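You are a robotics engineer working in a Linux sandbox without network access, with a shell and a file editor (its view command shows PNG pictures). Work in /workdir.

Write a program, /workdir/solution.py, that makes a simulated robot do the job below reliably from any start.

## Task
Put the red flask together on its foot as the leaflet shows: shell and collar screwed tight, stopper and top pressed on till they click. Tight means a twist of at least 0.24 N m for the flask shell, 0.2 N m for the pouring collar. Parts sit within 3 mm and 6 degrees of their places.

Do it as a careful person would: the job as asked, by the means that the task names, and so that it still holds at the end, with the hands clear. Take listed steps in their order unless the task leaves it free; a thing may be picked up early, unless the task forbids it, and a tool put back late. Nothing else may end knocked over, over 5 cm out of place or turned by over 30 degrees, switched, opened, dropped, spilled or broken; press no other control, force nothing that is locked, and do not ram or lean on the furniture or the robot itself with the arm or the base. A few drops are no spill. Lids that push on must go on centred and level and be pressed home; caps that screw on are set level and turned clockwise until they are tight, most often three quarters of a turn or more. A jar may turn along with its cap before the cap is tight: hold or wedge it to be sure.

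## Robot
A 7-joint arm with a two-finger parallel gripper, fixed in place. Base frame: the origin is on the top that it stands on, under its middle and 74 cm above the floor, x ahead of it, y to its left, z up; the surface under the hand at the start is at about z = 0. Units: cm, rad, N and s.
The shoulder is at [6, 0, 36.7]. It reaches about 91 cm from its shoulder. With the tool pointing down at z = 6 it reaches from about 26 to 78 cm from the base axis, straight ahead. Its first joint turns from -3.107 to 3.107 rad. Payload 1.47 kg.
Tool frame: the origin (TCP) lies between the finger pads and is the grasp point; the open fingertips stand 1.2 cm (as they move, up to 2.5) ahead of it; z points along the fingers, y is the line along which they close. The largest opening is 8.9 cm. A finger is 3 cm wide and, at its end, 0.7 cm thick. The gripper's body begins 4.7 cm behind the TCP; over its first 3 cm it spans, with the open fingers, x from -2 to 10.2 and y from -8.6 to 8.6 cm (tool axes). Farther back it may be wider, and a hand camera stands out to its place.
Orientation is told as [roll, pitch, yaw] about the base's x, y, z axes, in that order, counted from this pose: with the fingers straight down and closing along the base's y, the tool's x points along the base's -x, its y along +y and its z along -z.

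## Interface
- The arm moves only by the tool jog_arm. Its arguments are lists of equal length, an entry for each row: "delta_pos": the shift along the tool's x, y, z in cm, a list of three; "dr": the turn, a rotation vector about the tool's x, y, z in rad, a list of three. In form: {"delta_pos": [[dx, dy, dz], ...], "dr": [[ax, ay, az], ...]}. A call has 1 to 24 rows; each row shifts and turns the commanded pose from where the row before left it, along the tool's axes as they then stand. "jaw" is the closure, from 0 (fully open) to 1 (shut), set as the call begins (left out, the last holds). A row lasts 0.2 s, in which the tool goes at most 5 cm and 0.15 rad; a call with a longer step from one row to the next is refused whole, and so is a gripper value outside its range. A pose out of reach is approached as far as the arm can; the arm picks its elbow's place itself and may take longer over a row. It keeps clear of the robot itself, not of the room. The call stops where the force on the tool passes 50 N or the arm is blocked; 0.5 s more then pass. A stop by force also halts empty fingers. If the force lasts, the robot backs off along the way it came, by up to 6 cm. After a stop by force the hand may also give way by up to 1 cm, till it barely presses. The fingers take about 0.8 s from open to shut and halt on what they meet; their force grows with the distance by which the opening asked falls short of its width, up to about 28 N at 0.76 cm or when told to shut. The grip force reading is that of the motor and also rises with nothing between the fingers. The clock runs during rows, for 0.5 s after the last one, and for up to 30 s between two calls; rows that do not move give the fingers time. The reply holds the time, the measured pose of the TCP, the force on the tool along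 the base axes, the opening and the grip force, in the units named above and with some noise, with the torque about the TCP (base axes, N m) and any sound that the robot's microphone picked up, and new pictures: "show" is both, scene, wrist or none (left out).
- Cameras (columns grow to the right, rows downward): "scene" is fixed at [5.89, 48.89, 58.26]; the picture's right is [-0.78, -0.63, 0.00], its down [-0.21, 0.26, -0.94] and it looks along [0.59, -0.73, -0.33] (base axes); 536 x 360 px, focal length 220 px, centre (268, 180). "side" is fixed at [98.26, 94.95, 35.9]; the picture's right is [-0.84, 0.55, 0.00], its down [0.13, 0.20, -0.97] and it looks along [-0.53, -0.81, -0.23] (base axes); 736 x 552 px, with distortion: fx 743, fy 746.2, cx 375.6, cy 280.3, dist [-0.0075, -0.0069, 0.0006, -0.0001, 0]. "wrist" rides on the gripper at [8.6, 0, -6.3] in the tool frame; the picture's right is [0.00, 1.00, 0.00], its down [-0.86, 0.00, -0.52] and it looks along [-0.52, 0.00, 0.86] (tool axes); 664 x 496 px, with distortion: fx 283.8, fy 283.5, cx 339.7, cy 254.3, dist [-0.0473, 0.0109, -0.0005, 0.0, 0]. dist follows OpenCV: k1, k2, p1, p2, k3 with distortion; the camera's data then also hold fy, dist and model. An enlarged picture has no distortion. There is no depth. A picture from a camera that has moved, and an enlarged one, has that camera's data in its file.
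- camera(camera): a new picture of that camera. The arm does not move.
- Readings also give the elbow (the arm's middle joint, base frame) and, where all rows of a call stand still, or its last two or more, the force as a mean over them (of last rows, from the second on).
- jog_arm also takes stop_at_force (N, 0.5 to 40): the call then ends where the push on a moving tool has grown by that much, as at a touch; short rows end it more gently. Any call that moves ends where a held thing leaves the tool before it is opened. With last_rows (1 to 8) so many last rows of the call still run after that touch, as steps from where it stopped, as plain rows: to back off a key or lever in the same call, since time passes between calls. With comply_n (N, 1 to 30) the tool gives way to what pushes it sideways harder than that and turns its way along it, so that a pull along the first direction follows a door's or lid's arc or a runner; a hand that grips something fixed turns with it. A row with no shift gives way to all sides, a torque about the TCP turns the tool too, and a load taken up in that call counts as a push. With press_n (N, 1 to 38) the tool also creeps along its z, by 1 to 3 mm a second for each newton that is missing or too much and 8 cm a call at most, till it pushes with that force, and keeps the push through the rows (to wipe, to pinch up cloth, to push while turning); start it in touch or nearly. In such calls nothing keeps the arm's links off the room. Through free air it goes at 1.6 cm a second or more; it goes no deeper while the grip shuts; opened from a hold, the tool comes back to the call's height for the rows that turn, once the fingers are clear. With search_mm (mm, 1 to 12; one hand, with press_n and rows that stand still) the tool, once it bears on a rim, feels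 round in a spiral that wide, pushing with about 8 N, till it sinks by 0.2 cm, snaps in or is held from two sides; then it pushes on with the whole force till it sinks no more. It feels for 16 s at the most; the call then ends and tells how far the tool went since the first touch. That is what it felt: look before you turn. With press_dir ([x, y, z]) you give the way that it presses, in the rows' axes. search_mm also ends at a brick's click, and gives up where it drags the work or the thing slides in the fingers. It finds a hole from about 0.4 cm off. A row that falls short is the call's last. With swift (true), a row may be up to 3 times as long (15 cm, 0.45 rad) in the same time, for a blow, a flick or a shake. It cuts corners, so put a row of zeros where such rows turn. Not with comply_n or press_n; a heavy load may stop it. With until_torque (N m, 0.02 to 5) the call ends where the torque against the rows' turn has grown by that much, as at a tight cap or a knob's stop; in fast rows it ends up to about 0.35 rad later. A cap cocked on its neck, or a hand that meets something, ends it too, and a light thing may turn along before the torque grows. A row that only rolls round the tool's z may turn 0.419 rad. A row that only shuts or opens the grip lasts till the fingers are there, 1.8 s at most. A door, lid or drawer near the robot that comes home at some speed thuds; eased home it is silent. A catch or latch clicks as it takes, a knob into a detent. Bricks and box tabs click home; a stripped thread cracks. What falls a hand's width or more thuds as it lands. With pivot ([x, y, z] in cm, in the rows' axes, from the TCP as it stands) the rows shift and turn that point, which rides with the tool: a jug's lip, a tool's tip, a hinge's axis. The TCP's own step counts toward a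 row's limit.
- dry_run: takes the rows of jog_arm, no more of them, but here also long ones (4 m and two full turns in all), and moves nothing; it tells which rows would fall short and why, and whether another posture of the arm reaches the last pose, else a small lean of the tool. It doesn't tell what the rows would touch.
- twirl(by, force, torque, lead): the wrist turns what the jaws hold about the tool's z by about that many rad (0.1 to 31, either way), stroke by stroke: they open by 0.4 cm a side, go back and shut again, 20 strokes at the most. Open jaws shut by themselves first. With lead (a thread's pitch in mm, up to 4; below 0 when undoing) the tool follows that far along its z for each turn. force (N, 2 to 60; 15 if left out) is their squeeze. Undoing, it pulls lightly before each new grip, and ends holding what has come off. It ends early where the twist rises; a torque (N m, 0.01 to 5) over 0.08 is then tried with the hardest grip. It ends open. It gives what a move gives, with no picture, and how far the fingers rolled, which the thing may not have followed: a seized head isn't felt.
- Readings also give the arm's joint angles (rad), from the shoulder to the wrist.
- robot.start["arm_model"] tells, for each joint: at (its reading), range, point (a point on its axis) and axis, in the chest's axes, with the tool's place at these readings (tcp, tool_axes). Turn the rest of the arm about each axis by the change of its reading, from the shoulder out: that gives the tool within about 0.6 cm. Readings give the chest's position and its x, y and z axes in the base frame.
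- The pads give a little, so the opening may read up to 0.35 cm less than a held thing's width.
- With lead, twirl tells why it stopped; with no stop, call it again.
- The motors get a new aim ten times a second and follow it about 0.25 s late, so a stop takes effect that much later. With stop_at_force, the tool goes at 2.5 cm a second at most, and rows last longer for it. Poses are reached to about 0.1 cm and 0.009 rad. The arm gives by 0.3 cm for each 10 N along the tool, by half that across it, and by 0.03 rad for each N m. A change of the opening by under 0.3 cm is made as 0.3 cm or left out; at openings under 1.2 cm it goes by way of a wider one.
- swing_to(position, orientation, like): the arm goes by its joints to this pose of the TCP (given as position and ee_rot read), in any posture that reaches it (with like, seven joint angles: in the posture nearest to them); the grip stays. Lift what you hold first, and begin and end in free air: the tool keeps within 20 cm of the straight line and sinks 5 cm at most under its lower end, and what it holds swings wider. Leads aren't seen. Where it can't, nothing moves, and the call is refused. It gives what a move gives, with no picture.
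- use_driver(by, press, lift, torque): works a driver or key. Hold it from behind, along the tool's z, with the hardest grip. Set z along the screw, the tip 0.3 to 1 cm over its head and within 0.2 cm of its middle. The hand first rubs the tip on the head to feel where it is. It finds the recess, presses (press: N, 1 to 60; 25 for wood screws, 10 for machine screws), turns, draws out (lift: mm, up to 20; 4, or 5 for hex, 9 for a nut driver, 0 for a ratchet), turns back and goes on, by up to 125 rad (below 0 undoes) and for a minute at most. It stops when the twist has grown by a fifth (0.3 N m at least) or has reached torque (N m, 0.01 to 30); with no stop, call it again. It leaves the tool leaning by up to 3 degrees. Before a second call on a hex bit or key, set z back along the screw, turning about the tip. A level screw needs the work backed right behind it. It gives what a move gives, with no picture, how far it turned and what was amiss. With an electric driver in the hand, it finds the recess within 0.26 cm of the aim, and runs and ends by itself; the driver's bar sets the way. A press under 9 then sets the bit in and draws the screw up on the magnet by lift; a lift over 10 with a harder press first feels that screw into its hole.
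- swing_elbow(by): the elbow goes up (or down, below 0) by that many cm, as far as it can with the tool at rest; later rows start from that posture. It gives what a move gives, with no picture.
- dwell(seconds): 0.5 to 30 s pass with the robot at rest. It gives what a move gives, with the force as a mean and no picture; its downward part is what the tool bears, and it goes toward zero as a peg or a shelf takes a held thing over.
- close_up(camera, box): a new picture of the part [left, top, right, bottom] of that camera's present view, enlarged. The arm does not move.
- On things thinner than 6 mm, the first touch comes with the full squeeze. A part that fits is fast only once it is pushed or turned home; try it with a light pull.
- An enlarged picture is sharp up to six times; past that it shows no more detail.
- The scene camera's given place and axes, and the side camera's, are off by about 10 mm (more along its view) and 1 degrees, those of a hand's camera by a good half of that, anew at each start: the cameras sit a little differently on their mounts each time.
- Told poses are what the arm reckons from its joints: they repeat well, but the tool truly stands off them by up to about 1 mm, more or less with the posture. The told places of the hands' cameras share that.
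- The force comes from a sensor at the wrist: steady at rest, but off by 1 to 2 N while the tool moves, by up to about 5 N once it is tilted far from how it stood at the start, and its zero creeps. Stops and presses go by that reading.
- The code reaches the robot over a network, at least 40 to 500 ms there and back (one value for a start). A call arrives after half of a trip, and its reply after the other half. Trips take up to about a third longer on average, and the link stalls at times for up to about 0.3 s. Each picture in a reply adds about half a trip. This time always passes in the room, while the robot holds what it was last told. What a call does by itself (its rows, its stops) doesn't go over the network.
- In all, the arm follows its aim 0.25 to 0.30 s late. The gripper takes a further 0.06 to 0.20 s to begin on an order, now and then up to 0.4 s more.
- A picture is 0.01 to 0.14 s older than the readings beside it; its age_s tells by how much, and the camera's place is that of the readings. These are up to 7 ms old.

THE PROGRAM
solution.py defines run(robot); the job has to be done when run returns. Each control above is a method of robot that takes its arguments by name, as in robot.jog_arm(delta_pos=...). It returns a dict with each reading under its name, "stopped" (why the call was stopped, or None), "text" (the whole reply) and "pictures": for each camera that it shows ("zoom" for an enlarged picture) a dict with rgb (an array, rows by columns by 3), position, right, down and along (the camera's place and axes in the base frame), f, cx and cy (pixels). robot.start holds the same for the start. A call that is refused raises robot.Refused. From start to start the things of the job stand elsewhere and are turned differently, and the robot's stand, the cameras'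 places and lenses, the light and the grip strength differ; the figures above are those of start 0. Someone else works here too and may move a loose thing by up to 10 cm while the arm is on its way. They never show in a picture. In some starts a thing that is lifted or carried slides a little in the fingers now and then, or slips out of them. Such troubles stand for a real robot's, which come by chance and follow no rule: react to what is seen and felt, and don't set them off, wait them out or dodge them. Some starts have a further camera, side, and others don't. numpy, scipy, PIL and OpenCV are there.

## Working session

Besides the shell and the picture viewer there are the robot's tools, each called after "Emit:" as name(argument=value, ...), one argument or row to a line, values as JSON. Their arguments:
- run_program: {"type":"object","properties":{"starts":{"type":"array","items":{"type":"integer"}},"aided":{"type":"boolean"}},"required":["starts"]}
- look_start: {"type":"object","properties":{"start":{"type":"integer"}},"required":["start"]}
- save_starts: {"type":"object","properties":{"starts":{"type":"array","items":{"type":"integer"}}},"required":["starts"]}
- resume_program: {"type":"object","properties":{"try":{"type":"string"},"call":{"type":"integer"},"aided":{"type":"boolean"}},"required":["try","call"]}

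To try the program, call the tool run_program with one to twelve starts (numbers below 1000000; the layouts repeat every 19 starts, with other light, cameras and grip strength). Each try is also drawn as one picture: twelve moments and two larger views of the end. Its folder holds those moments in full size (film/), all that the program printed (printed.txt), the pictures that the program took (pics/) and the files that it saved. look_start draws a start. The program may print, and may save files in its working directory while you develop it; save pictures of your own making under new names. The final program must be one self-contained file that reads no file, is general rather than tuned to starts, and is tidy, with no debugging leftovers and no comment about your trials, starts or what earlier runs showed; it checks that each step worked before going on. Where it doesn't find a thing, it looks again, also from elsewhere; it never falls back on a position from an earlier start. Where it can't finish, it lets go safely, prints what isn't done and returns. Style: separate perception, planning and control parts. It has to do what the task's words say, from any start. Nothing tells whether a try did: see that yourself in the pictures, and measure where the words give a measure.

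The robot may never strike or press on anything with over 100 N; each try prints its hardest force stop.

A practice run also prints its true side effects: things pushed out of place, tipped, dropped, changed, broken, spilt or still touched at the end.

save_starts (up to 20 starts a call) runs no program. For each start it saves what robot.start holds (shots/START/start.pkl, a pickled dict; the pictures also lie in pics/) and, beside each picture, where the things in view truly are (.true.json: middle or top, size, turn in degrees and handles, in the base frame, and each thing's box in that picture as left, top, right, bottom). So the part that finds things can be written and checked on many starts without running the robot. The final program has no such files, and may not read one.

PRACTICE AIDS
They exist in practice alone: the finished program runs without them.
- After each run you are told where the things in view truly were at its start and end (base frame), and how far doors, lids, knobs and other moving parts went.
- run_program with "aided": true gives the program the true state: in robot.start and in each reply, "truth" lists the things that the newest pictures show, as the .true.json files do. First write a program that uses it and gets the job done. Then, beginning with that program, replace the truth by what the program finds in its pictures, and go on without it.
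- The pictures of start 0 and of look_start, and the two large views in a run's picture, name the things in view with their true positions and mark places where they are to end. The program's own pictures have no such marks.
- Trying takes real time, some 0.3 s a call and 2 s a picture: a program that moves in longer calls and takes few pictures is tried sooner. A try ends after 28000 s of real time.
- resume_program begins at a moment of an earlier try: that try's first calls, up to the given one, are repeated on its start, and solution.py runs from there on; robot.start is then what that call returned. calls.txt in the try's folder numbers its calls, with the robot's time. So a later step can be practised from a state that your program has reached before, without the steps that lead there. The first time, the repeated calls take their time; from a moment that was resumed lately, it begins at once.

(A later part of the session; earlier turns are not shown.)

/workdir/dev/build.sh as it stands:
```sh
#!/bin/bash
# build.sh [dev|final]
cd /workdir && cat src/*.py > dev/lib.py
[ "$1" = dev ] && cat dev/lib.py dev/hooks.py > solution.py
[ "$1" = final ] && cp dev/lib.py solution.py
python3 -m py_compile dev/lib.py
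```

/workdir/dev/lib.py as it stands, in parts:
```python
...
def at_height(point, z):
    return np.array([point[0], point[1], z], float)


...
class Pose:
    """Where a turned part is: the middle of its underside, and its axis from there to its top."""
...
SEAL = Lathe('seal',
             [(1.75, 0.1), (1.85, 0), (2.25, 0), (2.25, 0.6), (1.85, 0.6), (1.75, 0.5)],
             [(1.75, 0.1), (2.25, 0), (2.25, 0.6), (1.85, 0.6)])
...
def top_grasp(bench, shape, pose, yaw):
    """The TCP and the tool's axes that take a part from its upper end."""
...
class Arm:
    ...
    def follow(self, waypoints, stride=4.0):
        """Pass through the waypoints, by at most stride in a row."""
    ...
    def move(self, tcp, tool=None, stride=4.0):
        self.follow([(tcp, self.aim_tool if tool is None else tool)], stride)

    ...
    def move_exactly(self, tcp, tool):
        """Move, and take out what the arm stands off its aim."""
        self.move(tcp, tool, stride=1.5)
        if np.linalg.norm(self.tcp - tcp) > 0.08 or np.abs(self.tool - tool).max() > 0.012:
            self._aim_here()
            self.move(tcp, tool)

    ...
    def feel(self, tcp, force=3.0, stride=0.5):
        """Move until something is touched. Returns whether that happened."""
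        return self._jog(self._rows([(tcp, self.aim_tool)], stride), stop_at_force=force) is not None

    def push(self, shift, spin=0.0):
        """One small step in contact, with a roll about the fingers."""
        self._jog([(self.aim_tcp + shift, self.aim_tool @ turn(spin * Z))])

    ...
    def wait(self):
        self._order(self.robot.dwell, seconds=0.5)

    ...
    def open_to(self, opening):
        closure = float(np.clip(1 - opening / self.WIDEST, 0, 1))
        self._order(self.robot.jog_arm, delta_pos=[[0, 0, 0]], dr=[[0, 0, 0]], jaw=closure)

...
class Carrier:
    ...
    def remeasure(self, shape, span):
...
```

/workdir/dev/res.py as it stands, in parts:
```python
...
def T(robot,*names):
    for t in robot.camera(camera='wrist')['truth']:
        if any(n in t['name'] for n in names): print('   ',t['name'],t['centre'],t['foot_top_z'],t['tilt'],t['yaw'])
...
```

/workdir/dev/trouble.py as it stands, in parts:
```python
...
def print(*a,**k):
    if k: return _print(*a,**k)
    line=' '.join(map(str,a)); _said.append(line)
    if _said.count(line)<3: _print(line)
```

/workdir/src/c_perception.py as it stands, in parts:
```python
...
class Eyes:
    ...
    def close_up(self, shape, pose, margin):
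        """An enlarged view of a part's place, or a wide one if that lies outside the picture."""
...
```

```bash
cd /workdir && cat src/c_perception.py
```

```text
# ======================================================================================
# Perception
# ======================================================================================

SURE, LIKELY, ABSENT = 0.53, 0.41, 0.3   # how well a picture's edges support a part's pose


def finger_reach(opening):
    """How far the fingertips stand ahead of the TCP."""
    return float(np.interp(opening, [0, 2, 3.4, 4.6, 5.3, 6, 7.4, 8.9],
                           [2.41, 2.52, 2.46, 2.35, 2.24, 2.12, 1.76, 1.22]))


class Mount:
    """How the wrist camera sits off its told place: a shift and a turn, in the tool's axes."""

    def __init__(self):
        self.error = np.zeros(6)


class View:
    """A wrist picture, without distortion, and the hand that took it."""

    def __init__(self, picture, tcp, tool, opening, mount):
        self.tcp, self.tool, self.opening, self.mount = tcp, tool, opening, mount
        self.told_eye = np.array(picture['position'], float)
        self.told_axes = np.array([picture['right'], picture['down'], picture['along']], float).T
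        self.focal = np.array([picture['f'], picture.get('fy', picture['f'])], float)
        self.centre = np.array([picture['cx'], picture['cy']], float) - 0.5
        self.rgb = np.ascontiguousarray(picture['rgb'], np.uint8)
        if picture.get('dist') is not None:
            lens = np.diag([*self.focal, 1.0])
            lens[:2, 2] = self.centre
            self.rgb = cv2.undistort(self.rgb, lens, np.array(picture['dist'], float))
        self.size = np.array(self.rgb.shape[1::-1])
        self.tones = np.log(self.rgb.astype(np.float32) + 40)

    def camera(self, error=None):
        """The camera's place and axes."""
        error = self.mount.error if error is None else error
        return self.told_eye + self.tool @ error[:3], turn(self.tool @ error[3:]) @ self.told_axes

    @property
    def eye(self):
        return self.camera()[0]

    def project(self, points, error=None):
        eye, axes = self.camera(error)
        local = (points - eye) @ axes
        return self.centre + self.focal * local[..., :2] / np.maximum(local[..., 2:], 0.1)

    def scale(self, point):
        """Pixels to the cm at a point."""
        eye, axes = self.camera()
        return self.focal[0] / max((point - eye) @ axes[:, 2], 1.0)

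    def behind_fingers(self, points):
        eye, points = (self.eye - self.tcp) @ self.tool, (points - self.tcp) @ self.tool
        rays = points - eye + 1e-9
        half, tip = self.opening / 2, finger_reach(self.opening)
        hidden = np.zeros(len(points), bool)
        for box in ([[-1.6, half - 0.03, -8], [1.6, half + 1.0, tip + 0.15]],
                    [[-1.9, half + 0.3, -8], [1.9, half + 4.0, tip - 3.2]],
                    [[-3.1, 0, -8], [3.1, 3.6, -4.6]]):
            for side in (1, -1):
                hits = (np.array(box)[:, None] * [1, side, 1] - eye) / rays
                enter, leave = hits.min(0).max(1), hits.max(0).min(1)
                hidden |= (enter < leave) & (enter < 1.02)
        return hidden

    def shows(self, points, others=()):
        """Which points lie in the picture, covered neither by the fingers nor by the others."""
        pixels = self.project(points)
        shown = ((pixels > 3) & (pixels < self.size - 4)).all(1) & ~self.behind_fingers(points)
        for shape, pose in others:
            shown[shown] = ~shape.hides(pose, points[shown], self.eye)
        return shown

    def normals(self, points, ways):
        along = unit(self.project(points + 0.01 * ways) - self.project(points))
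        return along[:, ::-1] * [1, -1]

    def contrast(self, pixels, normals, reach, length):
        """Edge strength at each whole pixel within reach of the pixels, along their normals."""
        across = np.arange(-reach - 4, reach + 5)[None, :, None, None] * normals[:, None, None]
        along = np.linspace(-length / 2, length / 2, 9)[:, None] * (normals[:, ::-1] * [1, -1])[:, None, None]
        grid = (pixels[:, None, None] + across + along).astype(np.float32)
        strips = cv2.remap(self.tones, grid.reshape(len(pixels), -1, 2), None, cv2.INTER_LINEAR,
                           borderMode=cv2.BORDER_REPLICATE).reshape(*grid.shape[:3], 3)
        slope = ndimage.gaussian_filter1d(strips, 1.0, axis=1, order=1)[:, 4:-4]
        mean = np.linalg.norm(slope.mean(2), axis=-1)
        scatter = np.linalg.norm(slope.std(2), axis=-1)
        return mean, mean / (mean + 0.006 + 0.7 * scatter)

    @cached_property
    def votes(self):
        """For each of 12 edge directions, a map of how well the picture has such an edge."""
        smooth = cv2.GaussianBlur(self.tones, (0, 0), 0.9)
        dx, dy = (cv2.Sobel(smooth, cv2.CV_32F, *order) / 8 for order in ((1, 0), (0, 1)))
        xx, xy, yy = (cv2.GaussianBlur((a * b).sum(2), (0, 0), 0.8)
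                      for a, b in ((dx, dx), (dx, dy), (dy, dy)))
        strength = np.sqrt(np.hypot(xx - yy, 2 * xy))
        direction = np.arctan2(2 * xy, xx - yy)
        crest = np.minimum(1, 1.15 * strength / (cv2.dilate(strength, np.ones((5, 5))) + 1e-6))
        strength = crest * strength ** 2 / (strength ** 2 + 0.015 ** 2)
        maps = [strength * np.exp(4 * (np.cos(direction - k * np.pi / 6) - 1)) for k in range(12)]
        return (np.array(maps) - np.mean(maps, 0)) * self.open_sight

    @cached_property
    def open_sight(self):
        """Mask of the pixels that show the room and not the fingers."""
        eye, axes = self.camera()
        u, v = np.meshgrid(*[np.arange(2, size, 4) for size in self.size])
        rays = np.stack([*((np.stack([u, v], -1) - self.centre) / self.focal).T, np.ones(u.T.shape)]).T
        mask = ~self.behind_fingers(eye + 50 * rays.reshape(-1, 3) @ axes.T).reshape(u.shape)
        mask = cv2.resize(mask.astype(np.float32), tuple(self.size), interpolation=cv2.INTER_NEAREST)
        return cv2.erode(mask, np.ones((5, 5)), borderType=cv2.BORDER_CONSTANT, borderValue=0)


class EdgeProbe:
    """The picture's edges across a part's expected edges."""

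    def __init__(self, view, shape, pose, reach, others=(), spacing=0.2):
        self.view = view
        points, ways = shape.edges(pose, view.eye, spacing)
        shown = view.shows(points, others)
        self.points, self.share = points[shown], shown.mean()
        self.scale = view.scale(pose.at(shape.height * 0.7))
        self.reach = int(reach * self.scale) + 3
        self.pixels = view.project(self.points)
        self.normals = view.normals(self.points, ways[shown])
        if len(self.points):
            self.strength, self.clarity = view.contrast(self.pixels, self.normals, self.reach,
                                                        max(6, 0.2 * self.scale))

    def offsets(self, points, error=None):
        """How far the expected edges move across themselves if their points move to these."""
        return np.einsum('ni,ni->n', self.view.project(points, error) - self.pixels, self.normals)

    def crests(self):
        """Offset and clarity of the edges across each expected one; clarity is 0 elsewhere."""
        before, here, after = self.strength[:, :-2], self.strength[:, 1:-1], self.strength[:, 2:]
        fraction = (after - before) / (2 * np.maximum(2 * here - before - after, 1e-9))
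        clarity = self.clarity[:, 1:-1] * ((here > before) & (here >= after))
        return np.arange(1 - self.reach, self.reach) + np.clip(fraction, -0.5, 0.5), clarity ** 2

    def match(self, expected, tolerance):
        """Offset of the best edge near each expected offset, and its weight; tolerance in cm."""
        offset, clarity = self.crests()
        width = np.hypot(tolerance * self.scale, 0.7)
        merit = clarity * np.exp(-0.5 * ((offset - np.reshape(expected, (-1, 1))) / width) ** 2)
        best = np.arange(len(merit)), merit.argmax(1)
        return offset[best], merit[best]

    def merit(self, expected, tolerance):
        """Summed edge evidence for each column of expected offsets."""
        _, clarity = self.crests()
        width = np.hypot(tolerance * self.scale, 0.7)
        taps = np.arange(-int(3 * width), int(3 * width) + 1)
        spread = np.exp(ndimage.grey_dilation(np.log(clarity + 1e-4), mode='constant', cval=-9,
                                              structure=-0.5 * (taps[None] / width) ** 2))
        index = np.clip(np.round(expected).astype(int) + self.reach - 1, 0, spread.shape[1] - 1)
        return np.take_along_axis(spread, index, 1).sum(0)


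@dataclass
class Fit:
    """A pose, and the share of the part's expected edges that the picture bears out there."""
    pose: Pose
    support: float = 0.0
    edge_points: int = 1

    @property
    def evidence(self):
        """Of two well supported poses, the one that explains more edges has more of this."""
        return (self.support - LIKELY) * self.edge_points


def runs_across(normals):
    """Marks the edges that run across most others. A straight line in the room doesn't match them."""
    doubled = (normals @ [1, 1j]) ** 2
    alignment = (doubled * doubled.mean().conjugate()).real
    return alignment <= max(0, np.quantile(alignment, 0.05))


def best_of(fits):
    return max(fits, key=lambda fit: fit.support)


def level_slides(span, depth=0.15):
    return [(X, span), (Y, span), (Z, depth)]


class Fitter:
    """Moves a part's model onto its edges in a view.

    slides and tilts are (direction, span) pairs: the ways in which the part may lie off the
    guessed pose, and by how much. Tilts are about the part's middle.
    """

    def __init__(self, view, shape, guess, slides, tilts, others):
        self.view, self.shape, self.guess, self.others = view, shape, guess, others
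        self.motions = np.array([[*way, 0, 0, 0] for way, _ in slides]
                                + [[0, 0, 0, *way] for way, _ in tilts])
        self.spans = np.array([span for _, span in (*slides, *tilts)], float)
        self.levers = np.array([1] * len(slides) + [max(shape.height / 2, shape.radius)] * len(tilts))

    def posed(self, amounts):
        motion = amounts @ self.motions
        return self.guess.moved(motion[:3], turn(motion[3:]), self.guess.at(self.shape.height / 2))

    def probe(self, amounts, reach, spacing):
        """The edges round a pose, and how each motion shifts the expected ones."""
        pose = self.posed(amounts)
        probe = EdgeProbe(self.view, self.shape, pose, reach, self.others, spacing)
        arms = probe.points - pose.at(self.shape.height / 2)
        return probe, 100 * np.array([probe.offsets(probe.points + 0.01 * (m[:3] + np.cross(m[3:], arms)))
                                      for m in self.motions]).T

    def starts(self, count):
        """The guess and the best distinct nodes of a grid over the spans, each with its doubt."""
        here, reaches, pitch = np.zeros(len(self.spans)), self.spans * self.levers, 0.05
        probe, slopes = self.probe(here, np.linalg.norm(reaches) + 0.1, 0.35)
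        if len(probe.points) < 10:
            return
        yield here, 0.08
        while np.prod(2 * np.floor(reaches / pitch) + 1) > 20000:
            pitch *= 1.15
        grid = np.array(np.meshgrid(*[np.arange(-n, n + 1) for n in np.floor(reaches / pitch)]))
        grid = grid.reshape(len(here), -1) * pitch / self.levers[:, None]
        expected = slopes @ grid
        merit = probe.merit(expected, 0.6 * pitch)
        for _ in range(count):
            best = merit.argmax()
            yield grid[:, best], pitch
            merit[np.abs(expected - expected[:, [best]]).mean(0) < 0.8 * pitch * probe.scale] = 0

    def refine(self, amounts, doubt):
        for tolerances in ((doubt, doubt, 0.6 * doubt), (0.04, 0.03, 0.02, 0.02)):
            probe, slopes = self.probe(amounts, 3 * tolerances[0], 0.18)
            if len(probe.points) < 10:
                return Fit(self.guess)
            step, stiffness = np.zeros(len(amounts)), np.diag(0.01 / self.spans ** 2)
            for tolerance in tolerances:
                offset, weight = probe.match(slopes @ step, tolerance)
                weighted = slopes.T * weight / (probe.scale ** 2 + 400)
                step = np.linalg.solve(stiffness + weighted @ slopes, weighted @ offset - stiffness @ amounts)
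            amounts = amounts + step
        merit = probe.match(slopes @ step, 0.025)[1]
        support = min(merit.mean(), 1.6 * merit[runs_across(probe.normals)].mean())
        return Fit(self.posed(amounts), float(support * min(1.0, 3 * probe.share)), len(probe.points))


def fit_pose(view, shape, guess, slides, tilts=(), others=()):
    fitter = Fitter(view, shape, guess, slides, tilts, others)
    return best_of([Fit(guess)] + [fitter.refine(*start) for start in fitter.starts(4)])


def seems_gone(view, shape, pose, others):
    """Whether the view shows a part's place well, but not the part."""
    probe = EdgeProbe(view, shape, pose, 0.1, others)
    return (probe.share > 0.7
            and fit_pose(view, shape, pose, level_slides(0.6), others=others).support < LIKELY)


class Sighting:
    """The foot's edges as one view shows them."""

    def __init__(self, view, pose):
        self.probe = EdgeProbe(view, FOOT, pose, 0.1)
        self.points = self.probe.points - pose.base
        self.offset, weight = self.probe.match(0, 0.03)
        self.weight = np.sqrt(weight / weight.sum()) / self.probe.scale

    def misfit(self, base, error):
        return self.weight * (self.probe.offsets(base + self.points, error) - self.offset)


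def calibrate(mount, sightings, base):
    """Work out how the camera sits from sightings of the foot.

    base is roughly where the foot stands, and exactly how high. Returns the foot's pose.
    """
    def misfits(unknowns):
        return [sighting.misfit(base + [*unknowns[6:], 0], unknowns[:6]) for sighting in sightings]

    doubt = np.array([0.6, 0.6, 0.6, 0.01, 0.01, 0.01, 5, 5])
    unknowns = least_squares(lambda u: np.concatenate([*misfits(u), 0.01 * u / doubt]),
                             np.zeros(8), x_scale=doubt).x
    mount.error = unknowns[:6]
    return Pose(base + [*unknowns[6:], 0])


def direction_bins(normals):
    return np.round(np.arctan2(normals[..., 1], normals[..., 0]) * 12 / np.pi).astype(int) % 12


def sweep(view, shape, pose, shifts):
    """Edge score of a part, and the share of it in sight, at each level shift from a pose."""
    eye, axes = view.camera()
    local = (pose.at(shape.height / 2) - eye) @ axes
    if local[2] < 5 or (np.abs(local[:2]) - 9 > local[2] * view.size / 2 / view.focal).any():
        return np.zeros((2, len(shifts)))
    points, ways = shape.edges(pose, eye, 0.35 + 0.1 * shape.radius)
    normals = view.normals(points, ways)
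    x, y, z = np.float32((points - eye) @ axes).T[:, :, None] + np.float32(shifts @ axes).T[:, None]
    z = np.maximum(z, 1)
    u = np.clip(x / z * view.focal[0] + (view.centre[0] + 0.5), 0, view.size[0] - 1).astype(int)
    v = np.clip(y / z * view.focal[1] + (view.centre[1] + 0.5), 0, view.size[1] - 1).astype(int)
    seen, votes = view.open_sight[v, u], view.votes[direction_bins(normals)[:, None], v, u]
    whole, across = (votes[chosen].mean(0) / np.maximum(seen[chosen].mean(0), 0.6)
                     for chosen in (slice(None), runs_across(normals)))
    return np.array([np.minimum(whole, 1.6 * across), seen.mean(0)])


def search(views, shape, pose, span, slack, count):
    """The best places for a part within span of a pose, level with it, as a list of fits.

    slack is how far the views may disagree about a place.
    """
    cell, side = 0.2, 30
    tiles = int(np.ceil(2 * span / (cell * side)))
    ticks = (np.arange(side) - (side - 1) / 2) * cell
    shifts = np.array([(x, y, 0) for x in ticks for y in ticks])
    middles = (np.arange(tiles) - (tiles - 1) / 2) * cell * side
    total, weight = np.zeros((2, tiles * side, tiles * side))
    for view in views:
        score, share = np.block([[sweep(view, shape, pose.moved([x, y, 0]), shifts)
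                                  .reshape(2, side, side) for y in middles] for x in middles])
        score = ndimage.maximum_filter(score, 2 * int(slack / cell) + 1)
        total += ndimage.uniform_filter(score, 2 * int(slack / cell / 2) + 1) * share
        weight += share
    total /= weight + 0.15 * (len(views) - 1) + 1e-3
    fits = []
    for _ in range(count):
        i, j = np.unravel_index(total.argmax(), total.shape)
        shift = (np.array([i, j]) - (tiles * side - 1) / 2) * cell
        fits.append(Fit(pose.moved([*shift, 0]), float(total[i, j])))
        total[max(i - 12, 0):i + 13, max(j - 12, 0):j + 13] = -1
    return fits


def board_direction(views, middle):
    """The level direction across the board, away from the robot, from its long edges."""
    def score(angle):
        back, along = heading(angle), heading(angle + np.pi / 2)
        total = 0
        for side in (-1, 1):
            across = side * BOARD_HALF_WIDTH + np.arange(-2, 2, 0.15)
            points = middle + across[:, None, None] * back + np.arange(-30, 31)[:, None] * along
            for view in views:
                normals = view.normals(points.reshape(-1, 3), along).reshape(*points.shape[:2], 2)
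                u, v = np.clip(view.project(points) + 0.5, 0, view.size - 1).astype(int).T
                total += view.votes[direction_bins(normals).T, v, u].sum(0).max()
        return total

    back = heading(max(np.radians(np.arange(180)), key=score))
    return back if back @ middle > 0 else -back


class Eyes:
    """Takes wrist pictures and measures parts in them."""

    def __init__(self, robot, arm):
        self.robot, self.arm, self.mount = robot, arm, Mount()
        first = self._view(robot.start['pictures']['wrist'])
        self.offset = first.tool.T @ (first.told_eye - first.tcp)
        self.axes = first.tool.T @ first.told_axes
        self.focal, self.centre, self.size = first.focal, first.centre, first.size

    def _view(self, picture):
        return View(picture, self.arm.tcp, self.arm.tool, self.arm.opening, self.mount)

    def wide(self):
        return self._view(self.robot.camera(camera='wrist')['pictures']['wrist'])

    def close_up(self, shape, pose, margin):
        """An enlarged view of a part's place, or a wide one if that lies outside the picture."""
        points = (shape.hull(pose, margin) - self.arm.tcp) @ self.arm.tool
        local = (points - self.offset - self.mount.error[:3]) @ turn(self.mount.error[3:]) @ self.axes
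        pixels = self.centre + self.focal * local[:, :2] / np.maximum(local[:, 2:], 1)
        low, high = (np.clip(edge, 0, self.size - 1) for edge in (pixels.min(0), pixels.max(0)))
        if (high - low).min() < 5:
            return self.wide()
        half = np.maximum((high - low) / 2, self.size / 12)
        middle = np.clip((low + high) / 2, half, self.size - 1 - half)
        box = [int(edge) for edge in (*(middle - half), *(middle + half))]
        return self._view(self.robot.close_up(camera='wrist', box=box)['pictures']['zoom'])

    def examine(self, shape, guesses, slides, tilts=(), others=()):
        """The best fit in a close-up. Later guesses are tried only while none is sure."""
        view = self.close_up(shape, guesses[0], max(span for _, span in slides) + 0.4)
        best = Fit(guesses[0])
        for guess in guesses:
            if best.support < SURE:
                best = best_of([best, fit_pose(view, shape, guess, slides, tilts, others)])
        return best
```

```bash
cd /workdir && ls runs | tail -20; d=$(ls -d runs/037*start5*); sed -n '/^243 /,/^275 /p' $d/log.txt | cut -c1-220
```

```text
034_start0
034_start1
034_start2
034_start3
034_start4
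034_start5
035_start0
035_start1
035_start4
035_start5
036_start0
036_start1
036_start4
036_start5
037_start0
037_start5
037_start6
037_start7
037_start8
037_start9
```

```bash
cd /workdir && d=runs/037_start5; ls $d | head -5; grep -n "call 243\|call 24[0-9]" $d/log.txt | head; awk '/call 243/{f=1} f{print; n++} n>60{exit}' $d/log.txt | cut -c1-200
```

```text
calls.txt
film
film.png
fit_007_000.jpg
fit_009_001.jpg
339:== review (call 241)
340:== find_on_flask liner (call 241)
343:== pick seal (call 243)
== pick seal (call 243)
244 jog_a jaw=0.27 n=1 t=403.7 p=[48.98,11.72,21.89] e=[0.002,0.003,-0.787] F=[-0.6,0.5,-0.5] Tz=0.01 w=6.47 g=0.1 j7=-2.077
245 jog_a n=7 t=405.9 p=[57.8,26.29,22.92] e=[0.0,0.0,-1.572] F=[-0.6,0.5,-0.5] Tz=0.0 w=6.47 g=0.1 j7=-1.03
   GLANCE@246 top 0.71 scale 9.9 err [0.02, -0.23, 0.0] tilt 0
   GLANCE@246 collar 0.50 scale 7.7 err [-0.08, -0.25, 0.02] tilt 0
   GLANCE@246 seal 0.66 scale 10.3 err [0.02, -0.25, 0.03] tilt 0
247 jog_a n=4 t=408.2 p=[57.77,26.31,8.26] e=[0.0,-0.002,-1.571] F=[-0.3,0.5,-0.4] Tz=0.0 w=6.47 g=0.0 j7=-0.988
   FIT@248 seal 0.74 ev 74 base [57.83, 26.25, 2.43] axis [0.001, -0.0, 1.0] moved [0.01, -0.0, 0.01] err [0.03, -0.15, 0.03] tilt 0
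249 jog_a n=1 t=409.4 p=[57.79,26.32,8.34] e=[0.002,0.0,-1.571] F=[-0.3,0.5,-0.4] Tz=-0.01 w=6.47 g=0.1 j7=-0.988
250 jog_a n=1 t=410.2 p=[57.93,26.24,8.3] e=[0.002,0.0,-1.572] F=[-0.4,0.6,-0.5] Tz=0.0 w=6.47 g=0.0 j7=-0.99
251 jog_a stop_at_force=4 n=7 t=412.2 p=[57.88,26.27,4.78] e=[0.002,-0.002,-1.571] F=[-0.1,0.5,-0.1] Tz=0.01 w=6.47 g=0.1 j7=-0.979
   FIT@252 seal 0.74 ev 72 base [57.84, 26.24, 2.42] axis [0.0, 0.0, 1.0] moved [-0.0, 0.01, 0.01] err [0.04, -0.16, 0.02] tilt 0
253 dwell seconds=0.5 t=413.7 p=[57.88,26.27,4.81] e=[0.002,-0.002,-1.571] F=[-0.3,0.6,-0.2] Tz=0.01 w=6.47 g=0.1 j7=-0.979
254 jog_a jaw=0.52 n=1 t=414.7 p=[57.88,26.27,4.8] e=[0.002,-0.002,-1.571] F=[-0.2,0.5,-0.2] Tz=0.0 w=4.38 g=1.3 j7=-0.979
255 jog_a jaw=0.45 n=1 t=415.7 p=[57.88,26.27,4.8] e=[0.002,-0.002,-1.571] F=[-0.2,0.6,-0.3] Tz=0.01 w=4.93 g=0.0 j7=-0.979
256 jog_a jaw=0.52 n=1 t=416.7 p=[57.88,26.27,4.8] e=[0.002,-0.002,-1.571] F=[-0.2,0.7,-0.1] Tz=0.01 w=4.38 g=0.6 j7=-0.979
257 jog_a jaw=0.45 n=1 t=417.7 p=[57.88,26.27,4.79] e=[0.002,-0.002,-1.571] F=[-0.2,0.6,-0.1] Tz=0.0 w=4.93 g=0.1 j7=-0.979
258 jog_a jaw=0.52 n=1 t=418.7 p=[57.88,26.27,4.79] e=[0.002,-0.002,-1.571] F=[-0.3,0.7,-0.2] Tz=0.0 w=4.38 g=0.1 j7=-0.979
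259 jog_a jaw=0.45 n=1 t=419.7 p=[57.87,26.27,4.79] e=[0.002,-0.002,-1.571] F=[-0.3,0.5,-0.3] Tz=0.01 w=4.97 g=0.1 j7=-0.979
260 jog_a jaw=0.52 n=1 t=420.6 p=[57.87,26.27,4.78] e=[0.002,-0.002,-1.571] F=[-0.2,0.8,-0.1] Tz=0.01 w=4.38 g=0.0 j7=-0.979
261 jog_a jaw=0.45 n=1 t=421.6 p=[57.87,26.27,4.78] e=[0.002,-0.002,-1.571] F=[-0.3,0.7,-0.1] Tz=0.01 w=4.97 g=0.1 j7=-0.979
262 jog_a jaw=0.52 n=1 t=422.6 p=[57.87,26.27,4.77] e=[0.002,-0.002,-1.571] F=[-0.3,0.8,-0.1] Tz=0.0 w=4.38 g=0.2 j7=-0.979
263 jog_a jaw=0.45 n=1 t=423.6 p=[57.87,26.27,4.77] e=[0.002,-0.002,-1.571] F=[-0.2,0.6,-0.1] Tz=0.01 w=4.97 g=0.1 j7=-0.979
264 jog_a jaw=0.52 n=1 t=424.8 p=[57.88,26.27,4.77] e=[0.002,-0.002,-1.571] F=[-0.3,0.7,0.0] Tz=0.0 w=4.38 g=0.0 j7=-0.979
265 jog_a jaw=0.45 n=1 t=426.0 p=[57.87,26.27,4.77] e=[0.002,-0.002,-1.571] F=[-0.4,0.7,-0.2] Tz=0.0 w=4.97 g=0.0 j7=-0.979
266 jog_a jaw=0.52 n=1 t=427.0 p=[57.89,26.27,4.78] e=[0.002,-0.002,-1.571] F=[-0.4,0.6,-0.2] Tz=0.01 w=4.38 g=0.1 j7=-0.979
267 dwell seconds=0.5 t=428.1 p=[57.9,26.27,4.79] e=[0.002,-0.002,-1.571] F=[-0.6,0.6,-0.3] Tz=0.01 w=4.38 g=0.0 j7=-0.979
268 jog_a n=1 t=428.9 p=[57.9,26.27,4.79] e=[0.002,-0.002,-1.571] F=[-0.6,0.5,-0.3] Tz=0.01 w=4.38 g=0.0 j7=-0.979
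269 dwell seconds=0.5 t=430.0 p=[57.9,26.27,4.79] e=[0.002,-0.002,-1.571] F=[-0.5,0.6,-0.4] Tz=0.01 w=4.38 g=0.2 j7=-0.979
270 jog_a n=1 t=430.8 p=[57.8,26.22,4.8] e=[0.002,-0.002,-1.571] F=[-0.5,0.6,-0.2] Tz=0.01 w=4.38 g=0.1 j7=-0.979
271 dwell seconds=0.5 t=431.9 p=[57.8,26.23,4.79] e=[0.002,-0.002,-1.571] F=[-0.5,0.6,-0.1] Tz=0.02 w=4.38 g=0.1 j7=-0.979
272 jog_a n=1 t=432.7 p=[57.8,26.23,4.79] e=[0.002,-0.002,-1.571] F=[-0.6,0.6,-0.2] Tz=0.01 w=4.38 g=0.0 j7=-0.979
273 dwell seconds=0.5 t=433.8 p=[57.8,26.23,4.79] e=[0.002,-0.002,-1.571] F=[-0.6,0.5,-0.2] Tz=0.01 w=4.38 g=0.1 j7=-0.979
274 jog_a n=1 t=434.6 p=[57.66,26.29,4.78] e=[0.002,-0.002,-1.571] F=[-0.6,0.6,-0.3] Tz=0.01 w=4.38 g=0.1 j7=-0.976
275 dwell seconds=0.5 t=435.6 p=[57.68,26.28,4.78] e=[0.002,-0.002,-1.571] F=[-0.6,0.6,-0.2] Tz=0.01 w=4.38 g=0.0 j7=-0.977
276 jog_a n=1 t=436.4 p=[57.68,26.28,4.78] e=[0.002,-0.002,-1.571] F=[-0.5,0.7,-0.2] Tz=0.0 w=4.38 g=0.0 j7=-0.976
277 dwell seconds=0.5 t=437.5 p=[57.68,26.28,4.78] e=[0.002,-0.002,-1.571] F=[-0.6,0.7,-0.3] Tz=0.01 w=4.38 g=0.1 j7=-0.977
278 jog_a n=1 t=438.3 p=[57.56,26.27,4.8] e=[0.002,-0.002,-1.571] F=[-0.4,0.8,-0.3] Tz=0.0 w=4.38 g=0.0 j7=-0.976
279 jog_a n=7 t=440.3 p=[57.57,26.27,6.64] e=[0.002,-0.002,-1.571] F=[-0.6,0.8,-0.1] Tz=0.0 w=4.38 g=0.0 j7=-0.979
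   FIT@280 seal 0.36 ev -11 base [57.67, 26.68, 3.22] axis [-0.002, 0.031, 1.0] moved [0.44, -0.18, 1.04] err [0.17, 0.29, 0.82] tilt 0
   FIT@280 seal 0.34 ev -14 base [57.65, 26.6, 3.23] axis [-0.002, 0.087, 0.996] moved [0.51, -0.2, 1.04] err [0.15, 0.22, 0.83] tilt 0
   FIT@280 seal 0.35 ev -12 base [57.76, 27.04, 3.45] axis [-0.002, -0.127, 0.992] moved [0.64, -0.09, 0.82] err [0.26, 0.6, 1.05] tilt 0
   FIT@280 seal 0.74 ev 73 base [57.6, 26.28, 2.48] axis [0.001, -0.009, 1.0] moved [0.04, -0.25, 0.98] err [0.1, -0.12, 0.08] tilt 0
!! pick Mishap('it is not seen in the fingers')
== let_go (call 280)
281 jog_a jaw=0.56 n=1 t=442.3 p=[57.54,26.27,6.63] e=[0.002,-0.002,-1.571] F=[-0.5,0.8,-0.4] Tz=0.0 w=3.85 g=0.1 j7=-0.979
282 jog_a jaw=0.4 n=1 t=443.5 p=[57.54,26.27,6.63] e=[0.002,-0.002,-1.571] F=[-0.5,0.8,-0.2] Tz=0.0 w=5.35 g=0.1 j7=-0.979
283 jog_a n=9 t=445.9 p=[57.64,26.25,22.89] e=[0.0,0.0,-1.571] F=[-0.7,0.7,-0.4] Tz=0.01 w=5.35 g=0.1 j7=-1.023
== locate seal (call 283)
284 jog_a jaw=0.0 n=1 t=447.1 p=[57.58,26.23,22.9] e=[0.002,0.0,-1.571] F=[-0.3,0.8,-0.4] Tz=0.01 w=8.86 g=0.0 j7=-1.021
285 jog_a n=11 t=450.1 p=[37.78,3.13,32.36] e=[0.0,0.0,-0.782] F=[-0.6,0.7,-0.4] Tz=0.01 w=8.86 g=0.0 j7=-2.29
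287 jog_a n=8 t=452.6 p=[57.65,22.98,32.31] e=[-0.002,0.005,-0.784] F=[-0.5,0.6,-0.1] Tz=0.01 w=8.86 g=0.1 j7=-1.883
289 jog_a n=4 t=454.3 p=[47.7,13.02,32.38] e=[0.004,0.007,-0.784] F=[-0.3,0.6,0.1] Tz=0.01 w=8.86 g=0.0 j7=-2.082
== likely_places seal    (call 290)
   PLACES [(57.5, 26.2, 2.4, 0.0, 0.0, 1.0), (60.7, 31.2, 2.4, 0.0, 0.0, 1.0), (53.3, 7.4, 3.4, 0.0, 0.0, 1.0), (41.9, 11.8, 2.4, 0.0, 0.0, 1.0), (47.7, 2.6, 1.0, 0.0, 0.0, 1.0)]
291 jog_a n=8 t=459.9 p=[57.61,26.17,22.87] e=[-0.004,0.005,-0.784] F=[-0.2,0.5,-0.1] Tz=0.02 w=8.86 g=0.0 j7=-1.803
   FIT@292 seal 0.75 ev 80 base [57.53, 26.22, 2.41] axis [0.001, 0.002, 1.0] moved [0.0, 0.05, 0.02] err [0.03, -0.18, 0.01] tilt 0
   FIT@293 seal 0.75 ev 79 base [57.55, 26.21, 2.44] axis [-0.001, 0.004, 1.0] moved [-0.02, 0.01, -0.02] err [0.05, -0.19, 0.04] tilt 0
== review (call 293)
== find_on_flask liner (call 293)
294 jog_a n=6 t=462.5 p=[49.07,11.57,21.83] e=[0.0,0.007,-0.786] F=[-0.5,0.9,0.0] Tz=0.01 w=8.86 g=0.0 j7=-2.086
```

```bash
cd /workdir && d=runs/037_start8; grep -n "pick seal\|EMULATED\|!!" $d/log.txt | head -20
```

```text
120:!! EMULATED DROP liner [47.  13.1  6. ]
124:!! NOW [52.0, 5.3, 5.1] 89
126:!! set_on Mishap('it slipped out of the fingers')
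289:== pick seal (call 199)
307:!! EMULATED DROP seal [57.7 33.5  5.8]
311:!! NOW [57.7, 33.5, 2.7] 0
320:!! set_on Mishap('it is not seen in the fingers')
339:== pick seal (call 237)
467:!! EMULATED DROP collar [39.  15.7 10.2]
471:!! NOW [39.0, 15.7, 3.7] 0
473:!! set_on Mishap('it slipped out of the fingers')
603:!! EMULATED DROP top [58.9 25.  17.8]
607:!! NOW [58.9, 25.0, 4.8] 0
609:!! set_on Mishap('it slipped out of the fingers')
```

```bash
cd /workdir && cat > /tmp/exp1.py <<'E'
def experiment(job,robot):
    arm=job.arm; b=job.bench
    base=arm.aim_tcp.copy()
    for ask in (4.25,4.2,4.1,4.0,3.8):
        arm.open_to(5.5)
        pose=job.carrier.remeasure(SEAL,0.6)
        tcp,tool=top_grasp(b,SEAL,pose,arm.yaw)
        arm.move_exactly(at_height(tcp,base[2]),tool)
        arm.open_to(ask); print('ask',ask,arm.opening,arm.squeeze); arm.wait(); print('   ',arm.opening,arm.squeeze)
        arm.follow([(arm.aim_tcp + 0.15 * k * Z, arm.aim_tool) for k in (1, 2, 3, 4, 5, 8, 12)], 1)
        print('   up',arm.opening,arm.squeeze); T(robot,'seal')
        job.scout.eyes.close_up(SEAL,Pose(pose.base+1.0*Z),1.5)
        arm.move(at_height(arm.aim_tcp,base[2]+0.05),stride=0.5)
E
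python3 dev/res.py 037_start5 253 /tmp/exp1.py
```

```text
(no output)
```

Emit:
resume_program(
  try="037_start5",
  call=253,
  aided=true,
)

```text
start 5: the program ran to its end; ended at 459 s after 47 calls; force stops 0; side effects: fk seal is still touched; picture: runs/038_start5/film.png
truly, at the start (base frame, cm): rubber cushion middle [54.0, 25.2, 3.3], turned -135.0 degrees; glass liner middle [44.4, -1.3, 9.3], turned -135.0 degrees; neck seal middle [60.7, 31.3, 3.7], turned -135.0 degrees; flask shell middle [36.6, -9.1, 9.8], turned -135.0 degrees; pouring collar middle [35.6, 7.6, 3.7], turned -135.0 degrees; flask stopper middle [29.2, 1.2, 4.2], turned -135.0 degrees; flask top middle [63.9, 21.0, 4.8], turned -135.0 degrees
truly, at the end (base frame, cm): rubber cushion middle [49.0, 11.8, 3.8], turned -135.0 degrees; glass liner middle [48.9, 11.8, 10.2], turned -89.0 degrees; neck seal middle [58.4, 26.4, 2.7], turned -135.0 degrees; flask shell middle [36.6, -9.1, 9.8], turned -135.0 degrees; pouring collar middle [35.6, 7.6, 3.7], turned -135.0 degrees; flask stopper middle [29.2, 1.2, 4.2], turned -135.0 degrees; flask top middle [63.9, 21.0, 4.8], turned -135.0 degrees; flask foot middle [49.0, 11.8, 3.5], turned -135.0 degrees; flask board middle [49.0, 11.8, 1.8], turned -135.0 degrees; flask leaflet middle [84.9, 11.0, 13.3], turned -133.0 degrees
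ask 4.25 4.38 0.5
    4.38 0.8
   up 4.38 1.2
    neck seal [57.8, 26.4, 4.5] [4.2, 4.8] 0 -135.0
ask 4.2 4.3 2.0
    4.03 1.1
   up 4.3 0.0
    neck seal [58.0, 26.4, 2.7] [2.4, 3.0] 0 -135.0
ask 4.1 4.2 1.7
    4.17 1.2
   up 4.13 0.1
    neck seal [57.9, 26.4, 2.7] [2.4, 3.0] 0 -135.0
ask 4.0 3.88 1.9
    3.88 2.3
   up 4.13 0.0
    neck seal [58.2, 26.4, 2.7] [2.4, 3.0] 0 -135.0
ask 3.8 3.88 1.1
    3.88 1.8
   up 3.81 0.1
    neck seal [58.4, 26.4, 2.7] [2.4, 3.0] 0 -135.0
```

```bash
cd /workdir && ls runs/038_start5/pics | head -30; cat dev/tile.py; cut -c1-190 runs/038_start5/log.txt | head -70
```

```text
290_wrist.json
290_wrist.png
292_zoom.json
292_zoom.png
298_wrist.json
298_wrist.png
299_zoom.json
299_zoom.png
302_zoom.json
302_zoom.png
307_wrist.json
307_wrist.png
308_zoom.json
308_zoom.png
311_zoom.json
311_zoom.png
316_wrist.json
316_wrist.png
317_zoom.json
317_zoom.png
320_zoom.json
320_zoom.png
326_wrist.json
326_wrist.png
327_zoom.json
327_zoom.png
330_zoom.json
330_zoom.png
335_wrist.json
335_wrist.png
import cv2,sys,numpy as np
out=sys.argv[1]; cols=int(sys.argv[2]); w=int(sys.argv[3]); files=sys.argv[4:]
ims=[]
for f in files:
    i=cv2.imread(f); i=cv2.resize(i,(w,w*3//4),interpolation=cv2.INTER_AREA)
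    i=(255*(i/255.)**0.75).astype(np.uint8)
    cv2.putText(i,f.split('/')[-1][:-4],(4,14),0,0.5,(0,255,255),1); ims.append(i)
while len(ims)%cols: ims.append(ims[0]*0)
cv2.imwrite(out,np.vstack([np.hstack(ims[k:k+cols]) for k in range(0,len(ims),cols)]))
1 jog_a jaw=0.38 n=1 t=416.1 p=[57.86,26.26,4.8] e=[0.002,-0.002,-1.571] F=[-0.3,0.7,-0.1] Tz=0.01 w=5.49 g=0.0 j7=-0.979
   FIT@2 seal 0.74 ev 72 base [57.84, 26.25, 2.43] axis [0.001, 0.001, 1.0] moved [0.01, -0.0, -0.01] err [0.04, -0.15, 0.03] tilt 0
3 jog_a n=1 t=417.4 p=[57.84,26.25,4.78] e=[-0.007,0.004,-1.569] F=[-0.9,0.6,-0.3] Tz=0.02 w=5.49 g=0.0 j7=-0.99
4 jog_a jaw=0.52 n=1 t=418.4 p=[57.87,26.22,4.79] e=[-0.005,0.003,-1.571] F=[-0.3,0.7,-0.3] Tz=0.01 w=4.38 g=0.5 j7=-0.988
5 dwell seconds=0.5 t=419.4 p=[57.87,26.22,4.79] e=[-0.005,0.003,-1.571] F=[-0.3,0.8,-0.4] Tz=0.0 w=4.38 g=0.8 j7=-0.988
6 jog_a n=7 t=421.4 p=[57.85,26.19,6.6] e=[-0.005,0.003,-1.571] F=[-0.4,0.5,-0.4] Tz=0.01 w=4.38 g=1.2 j7=-0.991
9 jog_a n=4 t=423.1 p=[57.88,26.23,4.87] e=[-0.005,0.003,-1.571] F=[-0.2,0.6,-0.3] Tz=0.01 w=4.38 g=0.8 j7=-0.986
10 jog_a jaw=0.38 n=1 t=424.3 p=[57.87,26.22,4.86] e=[-0.005,0.003,-1.571] F=[-0.3,0.4,-0.2] Tz=0.01 w=5.53 g=0.1 j7=-0.986
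   FIT@11 seal 0.74 ev 72 base [57.89, 26.26, 2.44] axis [0.001, 0.001, 1.0] moved [0.0, 0.05, -0.01] err [0.09, -0.14, 0.04] tilt 0
12 jog_a n=1 t=425.5 p=[57.87,26.22,4.86] e=[-0.005,0.003,-1.571] F=[-0.3,0.5,-0.2] Tz=0.01 w=5.53 g=0.1 j7=-0.986
13 jog_a jaw=0.53 n=1 t=426.7 p=[57.87,26.22,4.85] e=[-0.005,0.003,-1.569] F=[-0.4,0.4,-0.2] Tz=0.01 w=4.3 g=2.0 j7=-0.986
14 dwell seconds=0.5 t=427.8 p=[57.86,26.22,4.84] e=[-0.005,0.003,-1.569] F=[-0.5,0.4,-0.1] Tz=0.0 w=4.03 g=1.1 j7=-0.986
15 jog_a n=7 t=430.3 p=[57.89,26.23,6.62] e=[-0.005,0.003,-1.569] F=[-0.7,0.7,-0.5] Tz=0.0 w=4.3 g=0.0 j7=-0.99
18 jog_a n=4 t=432.0 p=[58.22,26.24,5.17] e=[0.004,0.004,-1.571] F=[1.7,0.5,3.1] Tz=0.0 w=4.38 g=1.1 j7=-0.984
19 jog_a jaw=0.38 n=1 t=433.4 p=[58.21,26.24,5.17] e=[0.005,0.004,-1.571] F=[-0.5,0.6,-0.1] Tz=0.01 w=5.53 g=0.1 j7=-0.983
   FIT@20 seal 0.73 ev 72 base [57.94, 26.29, 2.43] axis [0.0, 0.0, 1.0] moved [0.03, 0.05, 0.01] err [0.04, -0.11, 0.03] tilt 0
21 jog_a n=1 t=434.7 p=[57.97,26.31,4.82] e=[-0.002,0.002,-1.571] F=[-0.8,0.6,-0.3] Tz=0.01 w=5.53 g=0.0 j7=-0.981
22 jog_a jaw=0.54 n=1 t=435.7 p=[57.96,26.3,4.81] e=[-0.002,0.002,-1.571] F=[-0.8,0.4,-0.4] Tz=0.01 w=4.2 g=1.7 j7=-0.981
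23 dwell seconds=0.5 t=436.8 p=[57.96,26.3,4.81] e=[-0.002,0.002,-1.571] F=[-0.8,0.8,-0.5] Tz=0.01 w=4.17 g=1.2 j7=-0.981
24 jog_a n=7 t=438.8 p=[57.94,26.26,6.62] e=[-0.002,0.002,-1.571] F=[-0.5,0.7,-0.1] Tz=0.01 w=4.13 g=0.1 j7=-0.984
27 jog_a n=4 t=440.4 p=[58.08,26.3,5.36] e=[-0.003,0.002,-1.571] F=[-2.3,-0.8,8.0] Tz=0.04 w=4.2 g=2.1 j7=-0.983
28 jog_a jaw=0.38 n=1 t=442.0 p=[58.07,26.31,5.37] e=[-0.005,0.0,-1.571] F=[-0.4,0.8,-0.2] Tz=0.01 w=5.53 g=0.1 j7=-0.983
   FIT@29 seal 0.73 ev 72 base [58.0, 26.29, 2.43] axis [0.001, -0.0, 1.0] moved [-0.0, 0.05, 0.0] err [0.1, -0.11, 0.03] tilt 0
30 jog_a n=1 t=443.3 p=[57.99,26.31,4.79] e=[-0.005,0.002,-1.571] F=[-0.4,0.8,-0.3] Tz=0.01 w=5.53 g=0.0 j7=-0.981
31 jog_a jaw=0.55 n=1 t=444.6 p=[58.06,26.3,4.86] e=[-0.003,0.0,-1.571] F=[-0.2,0.8,0.3] Tz=0.01 w=3.88 g=1.9 j7=-0.981
32 dwell seconds=0.5 t=445.7 p=[58.05,26.29,4.86] e=[-0.003,0.0,-1.571] F=[-0.3,0.8,0.2] Tz=0.01 w=3.88 g=2.3 j7=-0.981
33 jog_a n=7 t=447.7 p=[58.04,26.25,6.61] e=[-0.009,0.002,-1.573] F=[-0.3,0.8,-0.4] Tz=0.01 w=4.13 g=0.0 j7=-0.986
36 jog_a n=4 t=450.0 p=[58.18,26.24,5.37] e=[0.0,0.005,-1.573] F=[-3.9,-2.5,9.6] Tz=-0.05 w=4.09 g=4.6 j7=-0.983
37 jog_a jaw=0.38 n=1 t=451.7 p=[58.16,26.24,5.36] e=[0.004,0.005,-1.572] F=[-0.3,0.8,-0.2] Tz=0.01 w=5.53 g=0.0 j7=-0.981
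   FIT@38 seal 0.73 ev 72 base [58.44, 26.33, 2.43] axis [0.001, -0.0, 1.0] moved [0.04, 0.45, 0.0] err [0.04, -0.07, 0.03] tilt 0
39 jog_a n=1 t=452.9 p=[58.48,26.35,4.8] e=[-0.005,0.002,-1.573] F=[-0.1,0.7,-0.1] Tz=0.01 w=5.53 g=0.1 j7=-0.984
40 jog_a jaw=0.57 n=1 t=453.9 p=[58.49,26.35,4.85] e=[-0.005,0.002,-1.573] F=[-0.3,0.4,1.4] Tz=-0.01 w=3.88 g=1.1 j7=-0.984
41 dwell seconds=0.5 t=455.0 p=[58.48,26.35,4.85] e=[-0.003,0.002,-1.573] F=[-0.3,0.7,1.5] Tz=0.02 w=3.88 g=1.8 j7=-0.983
42 jog_a n=7 t=457.0 p=[58.46,26.31,6.54] e=[-0.007,0.002,-1.573] F=[-0.2,0.7,-0.3] Tz=0.0 w=3.81 g=0.1 j7=-0.988
45 jog_a n=4 t=458.6 p=[58.59,26.33,5.41] e=[-0.007,0.002,-1.571] F=[-2.9,-1.7,12.4] Tz=0.05 w=3.88 g=1.8 j7=-0.988
cpu 1.925559629
```

```bash
cd /workdir && ls runs/038_start5/pics/*zoom.png | wc -l; python3 dev/tile.py /tmp/t.png 4 450 $(ls runs/038_start5/pics/*zoom.png | head -8)
```

```text
10
```

View /tmp/t.png

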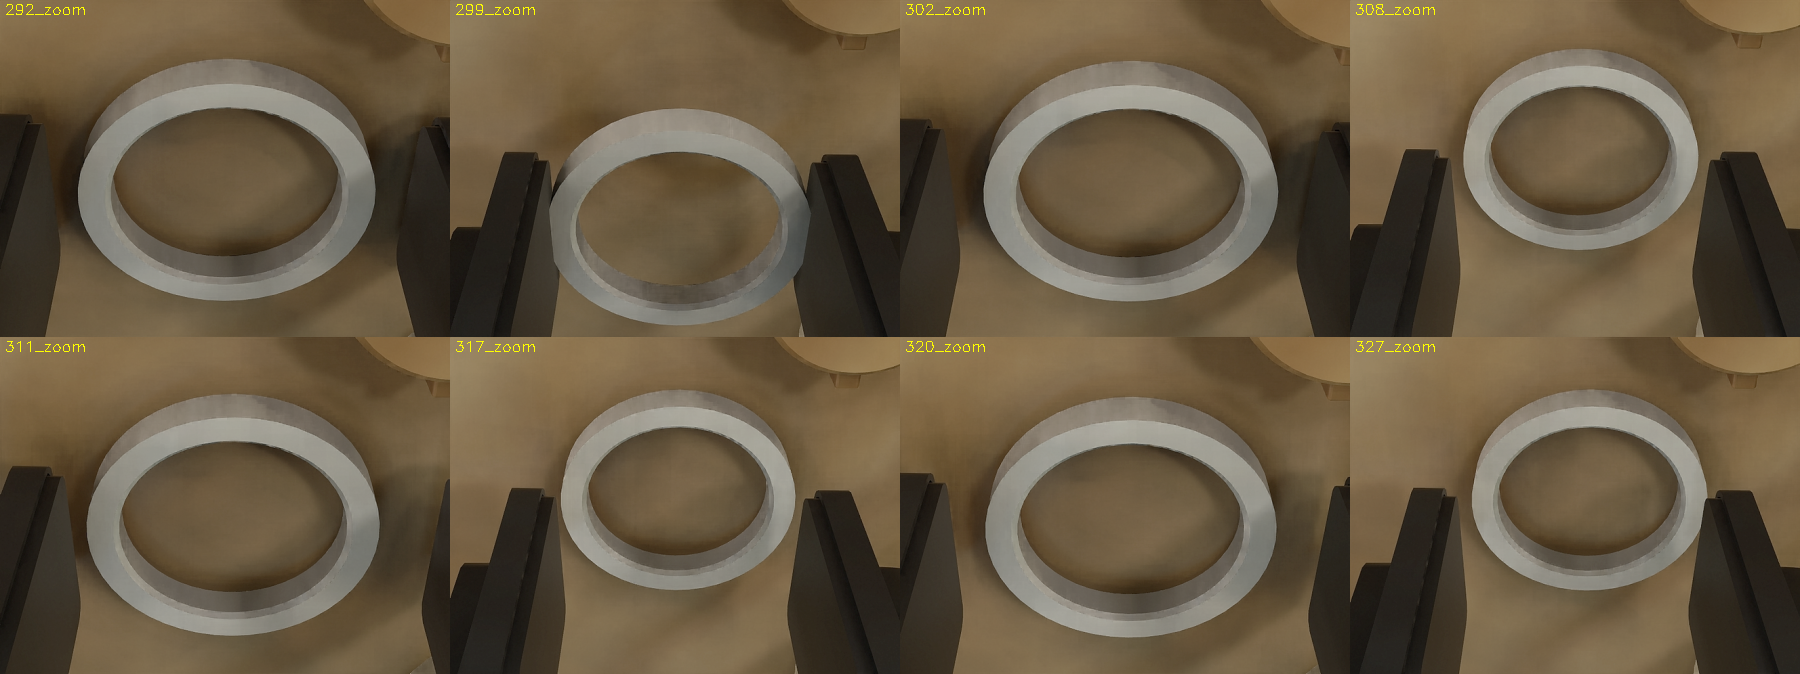

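```bash
cd /workdir && cat > /tmp/exp1.py <<'E'
def experiment(job,robot):
    arm=job.arm; b=job.bench
    base=arm.aim_tcp.copy(); print(b.middle)
    for ask,up in ((4.3,0.0),(4.25,0),(4.2,0),(4.1,0),(4.0,0),(4.3,-0.1),(4.2,-0.1),(4.0,-0.1),(4.3,0.05),(4.2,0.05)):
        arm.open_to(5.0)
        pose=job.carrier.remeasure(SEAL,0.6)
        tcp,tool=top_grasp(b,SEAL,pose,arm.yaw)
        arm.move_exactly(at_height(tcp,base[2]+0.2),tool)
        t=arm.feel(arm.aim_tcp-0.8*Z,force=1.5,stride=0.1); z=arm.tcp[2]; f=arm.force[2]
        arm.push(up*Z)
        arm.open_to(ask); print('ask',ask,up,t,z,f,'|',arm.opening,arm.squeeze,arm.force,arm.tcp[2]); arm.wait(); print('   ',arm.opening,arm.squeeze)
        arm.follow([(arm.aim_tcp + 0.15 * k * Z, arm.aim_tool) for k in (1, 2, 3, 4, 5, 8, 12)], 1)
        print('   up',arm.opening,arm.squeeze); T(robot,'seal')
        arm.move(at_height(arm.aim_tcp,base[2]+0.7),stride=0.5)
        arm.open_to(5.0)
E
python3 dev/res.py 037_start5 253 /tmp/exp1.py
```

```text
(no output)
```

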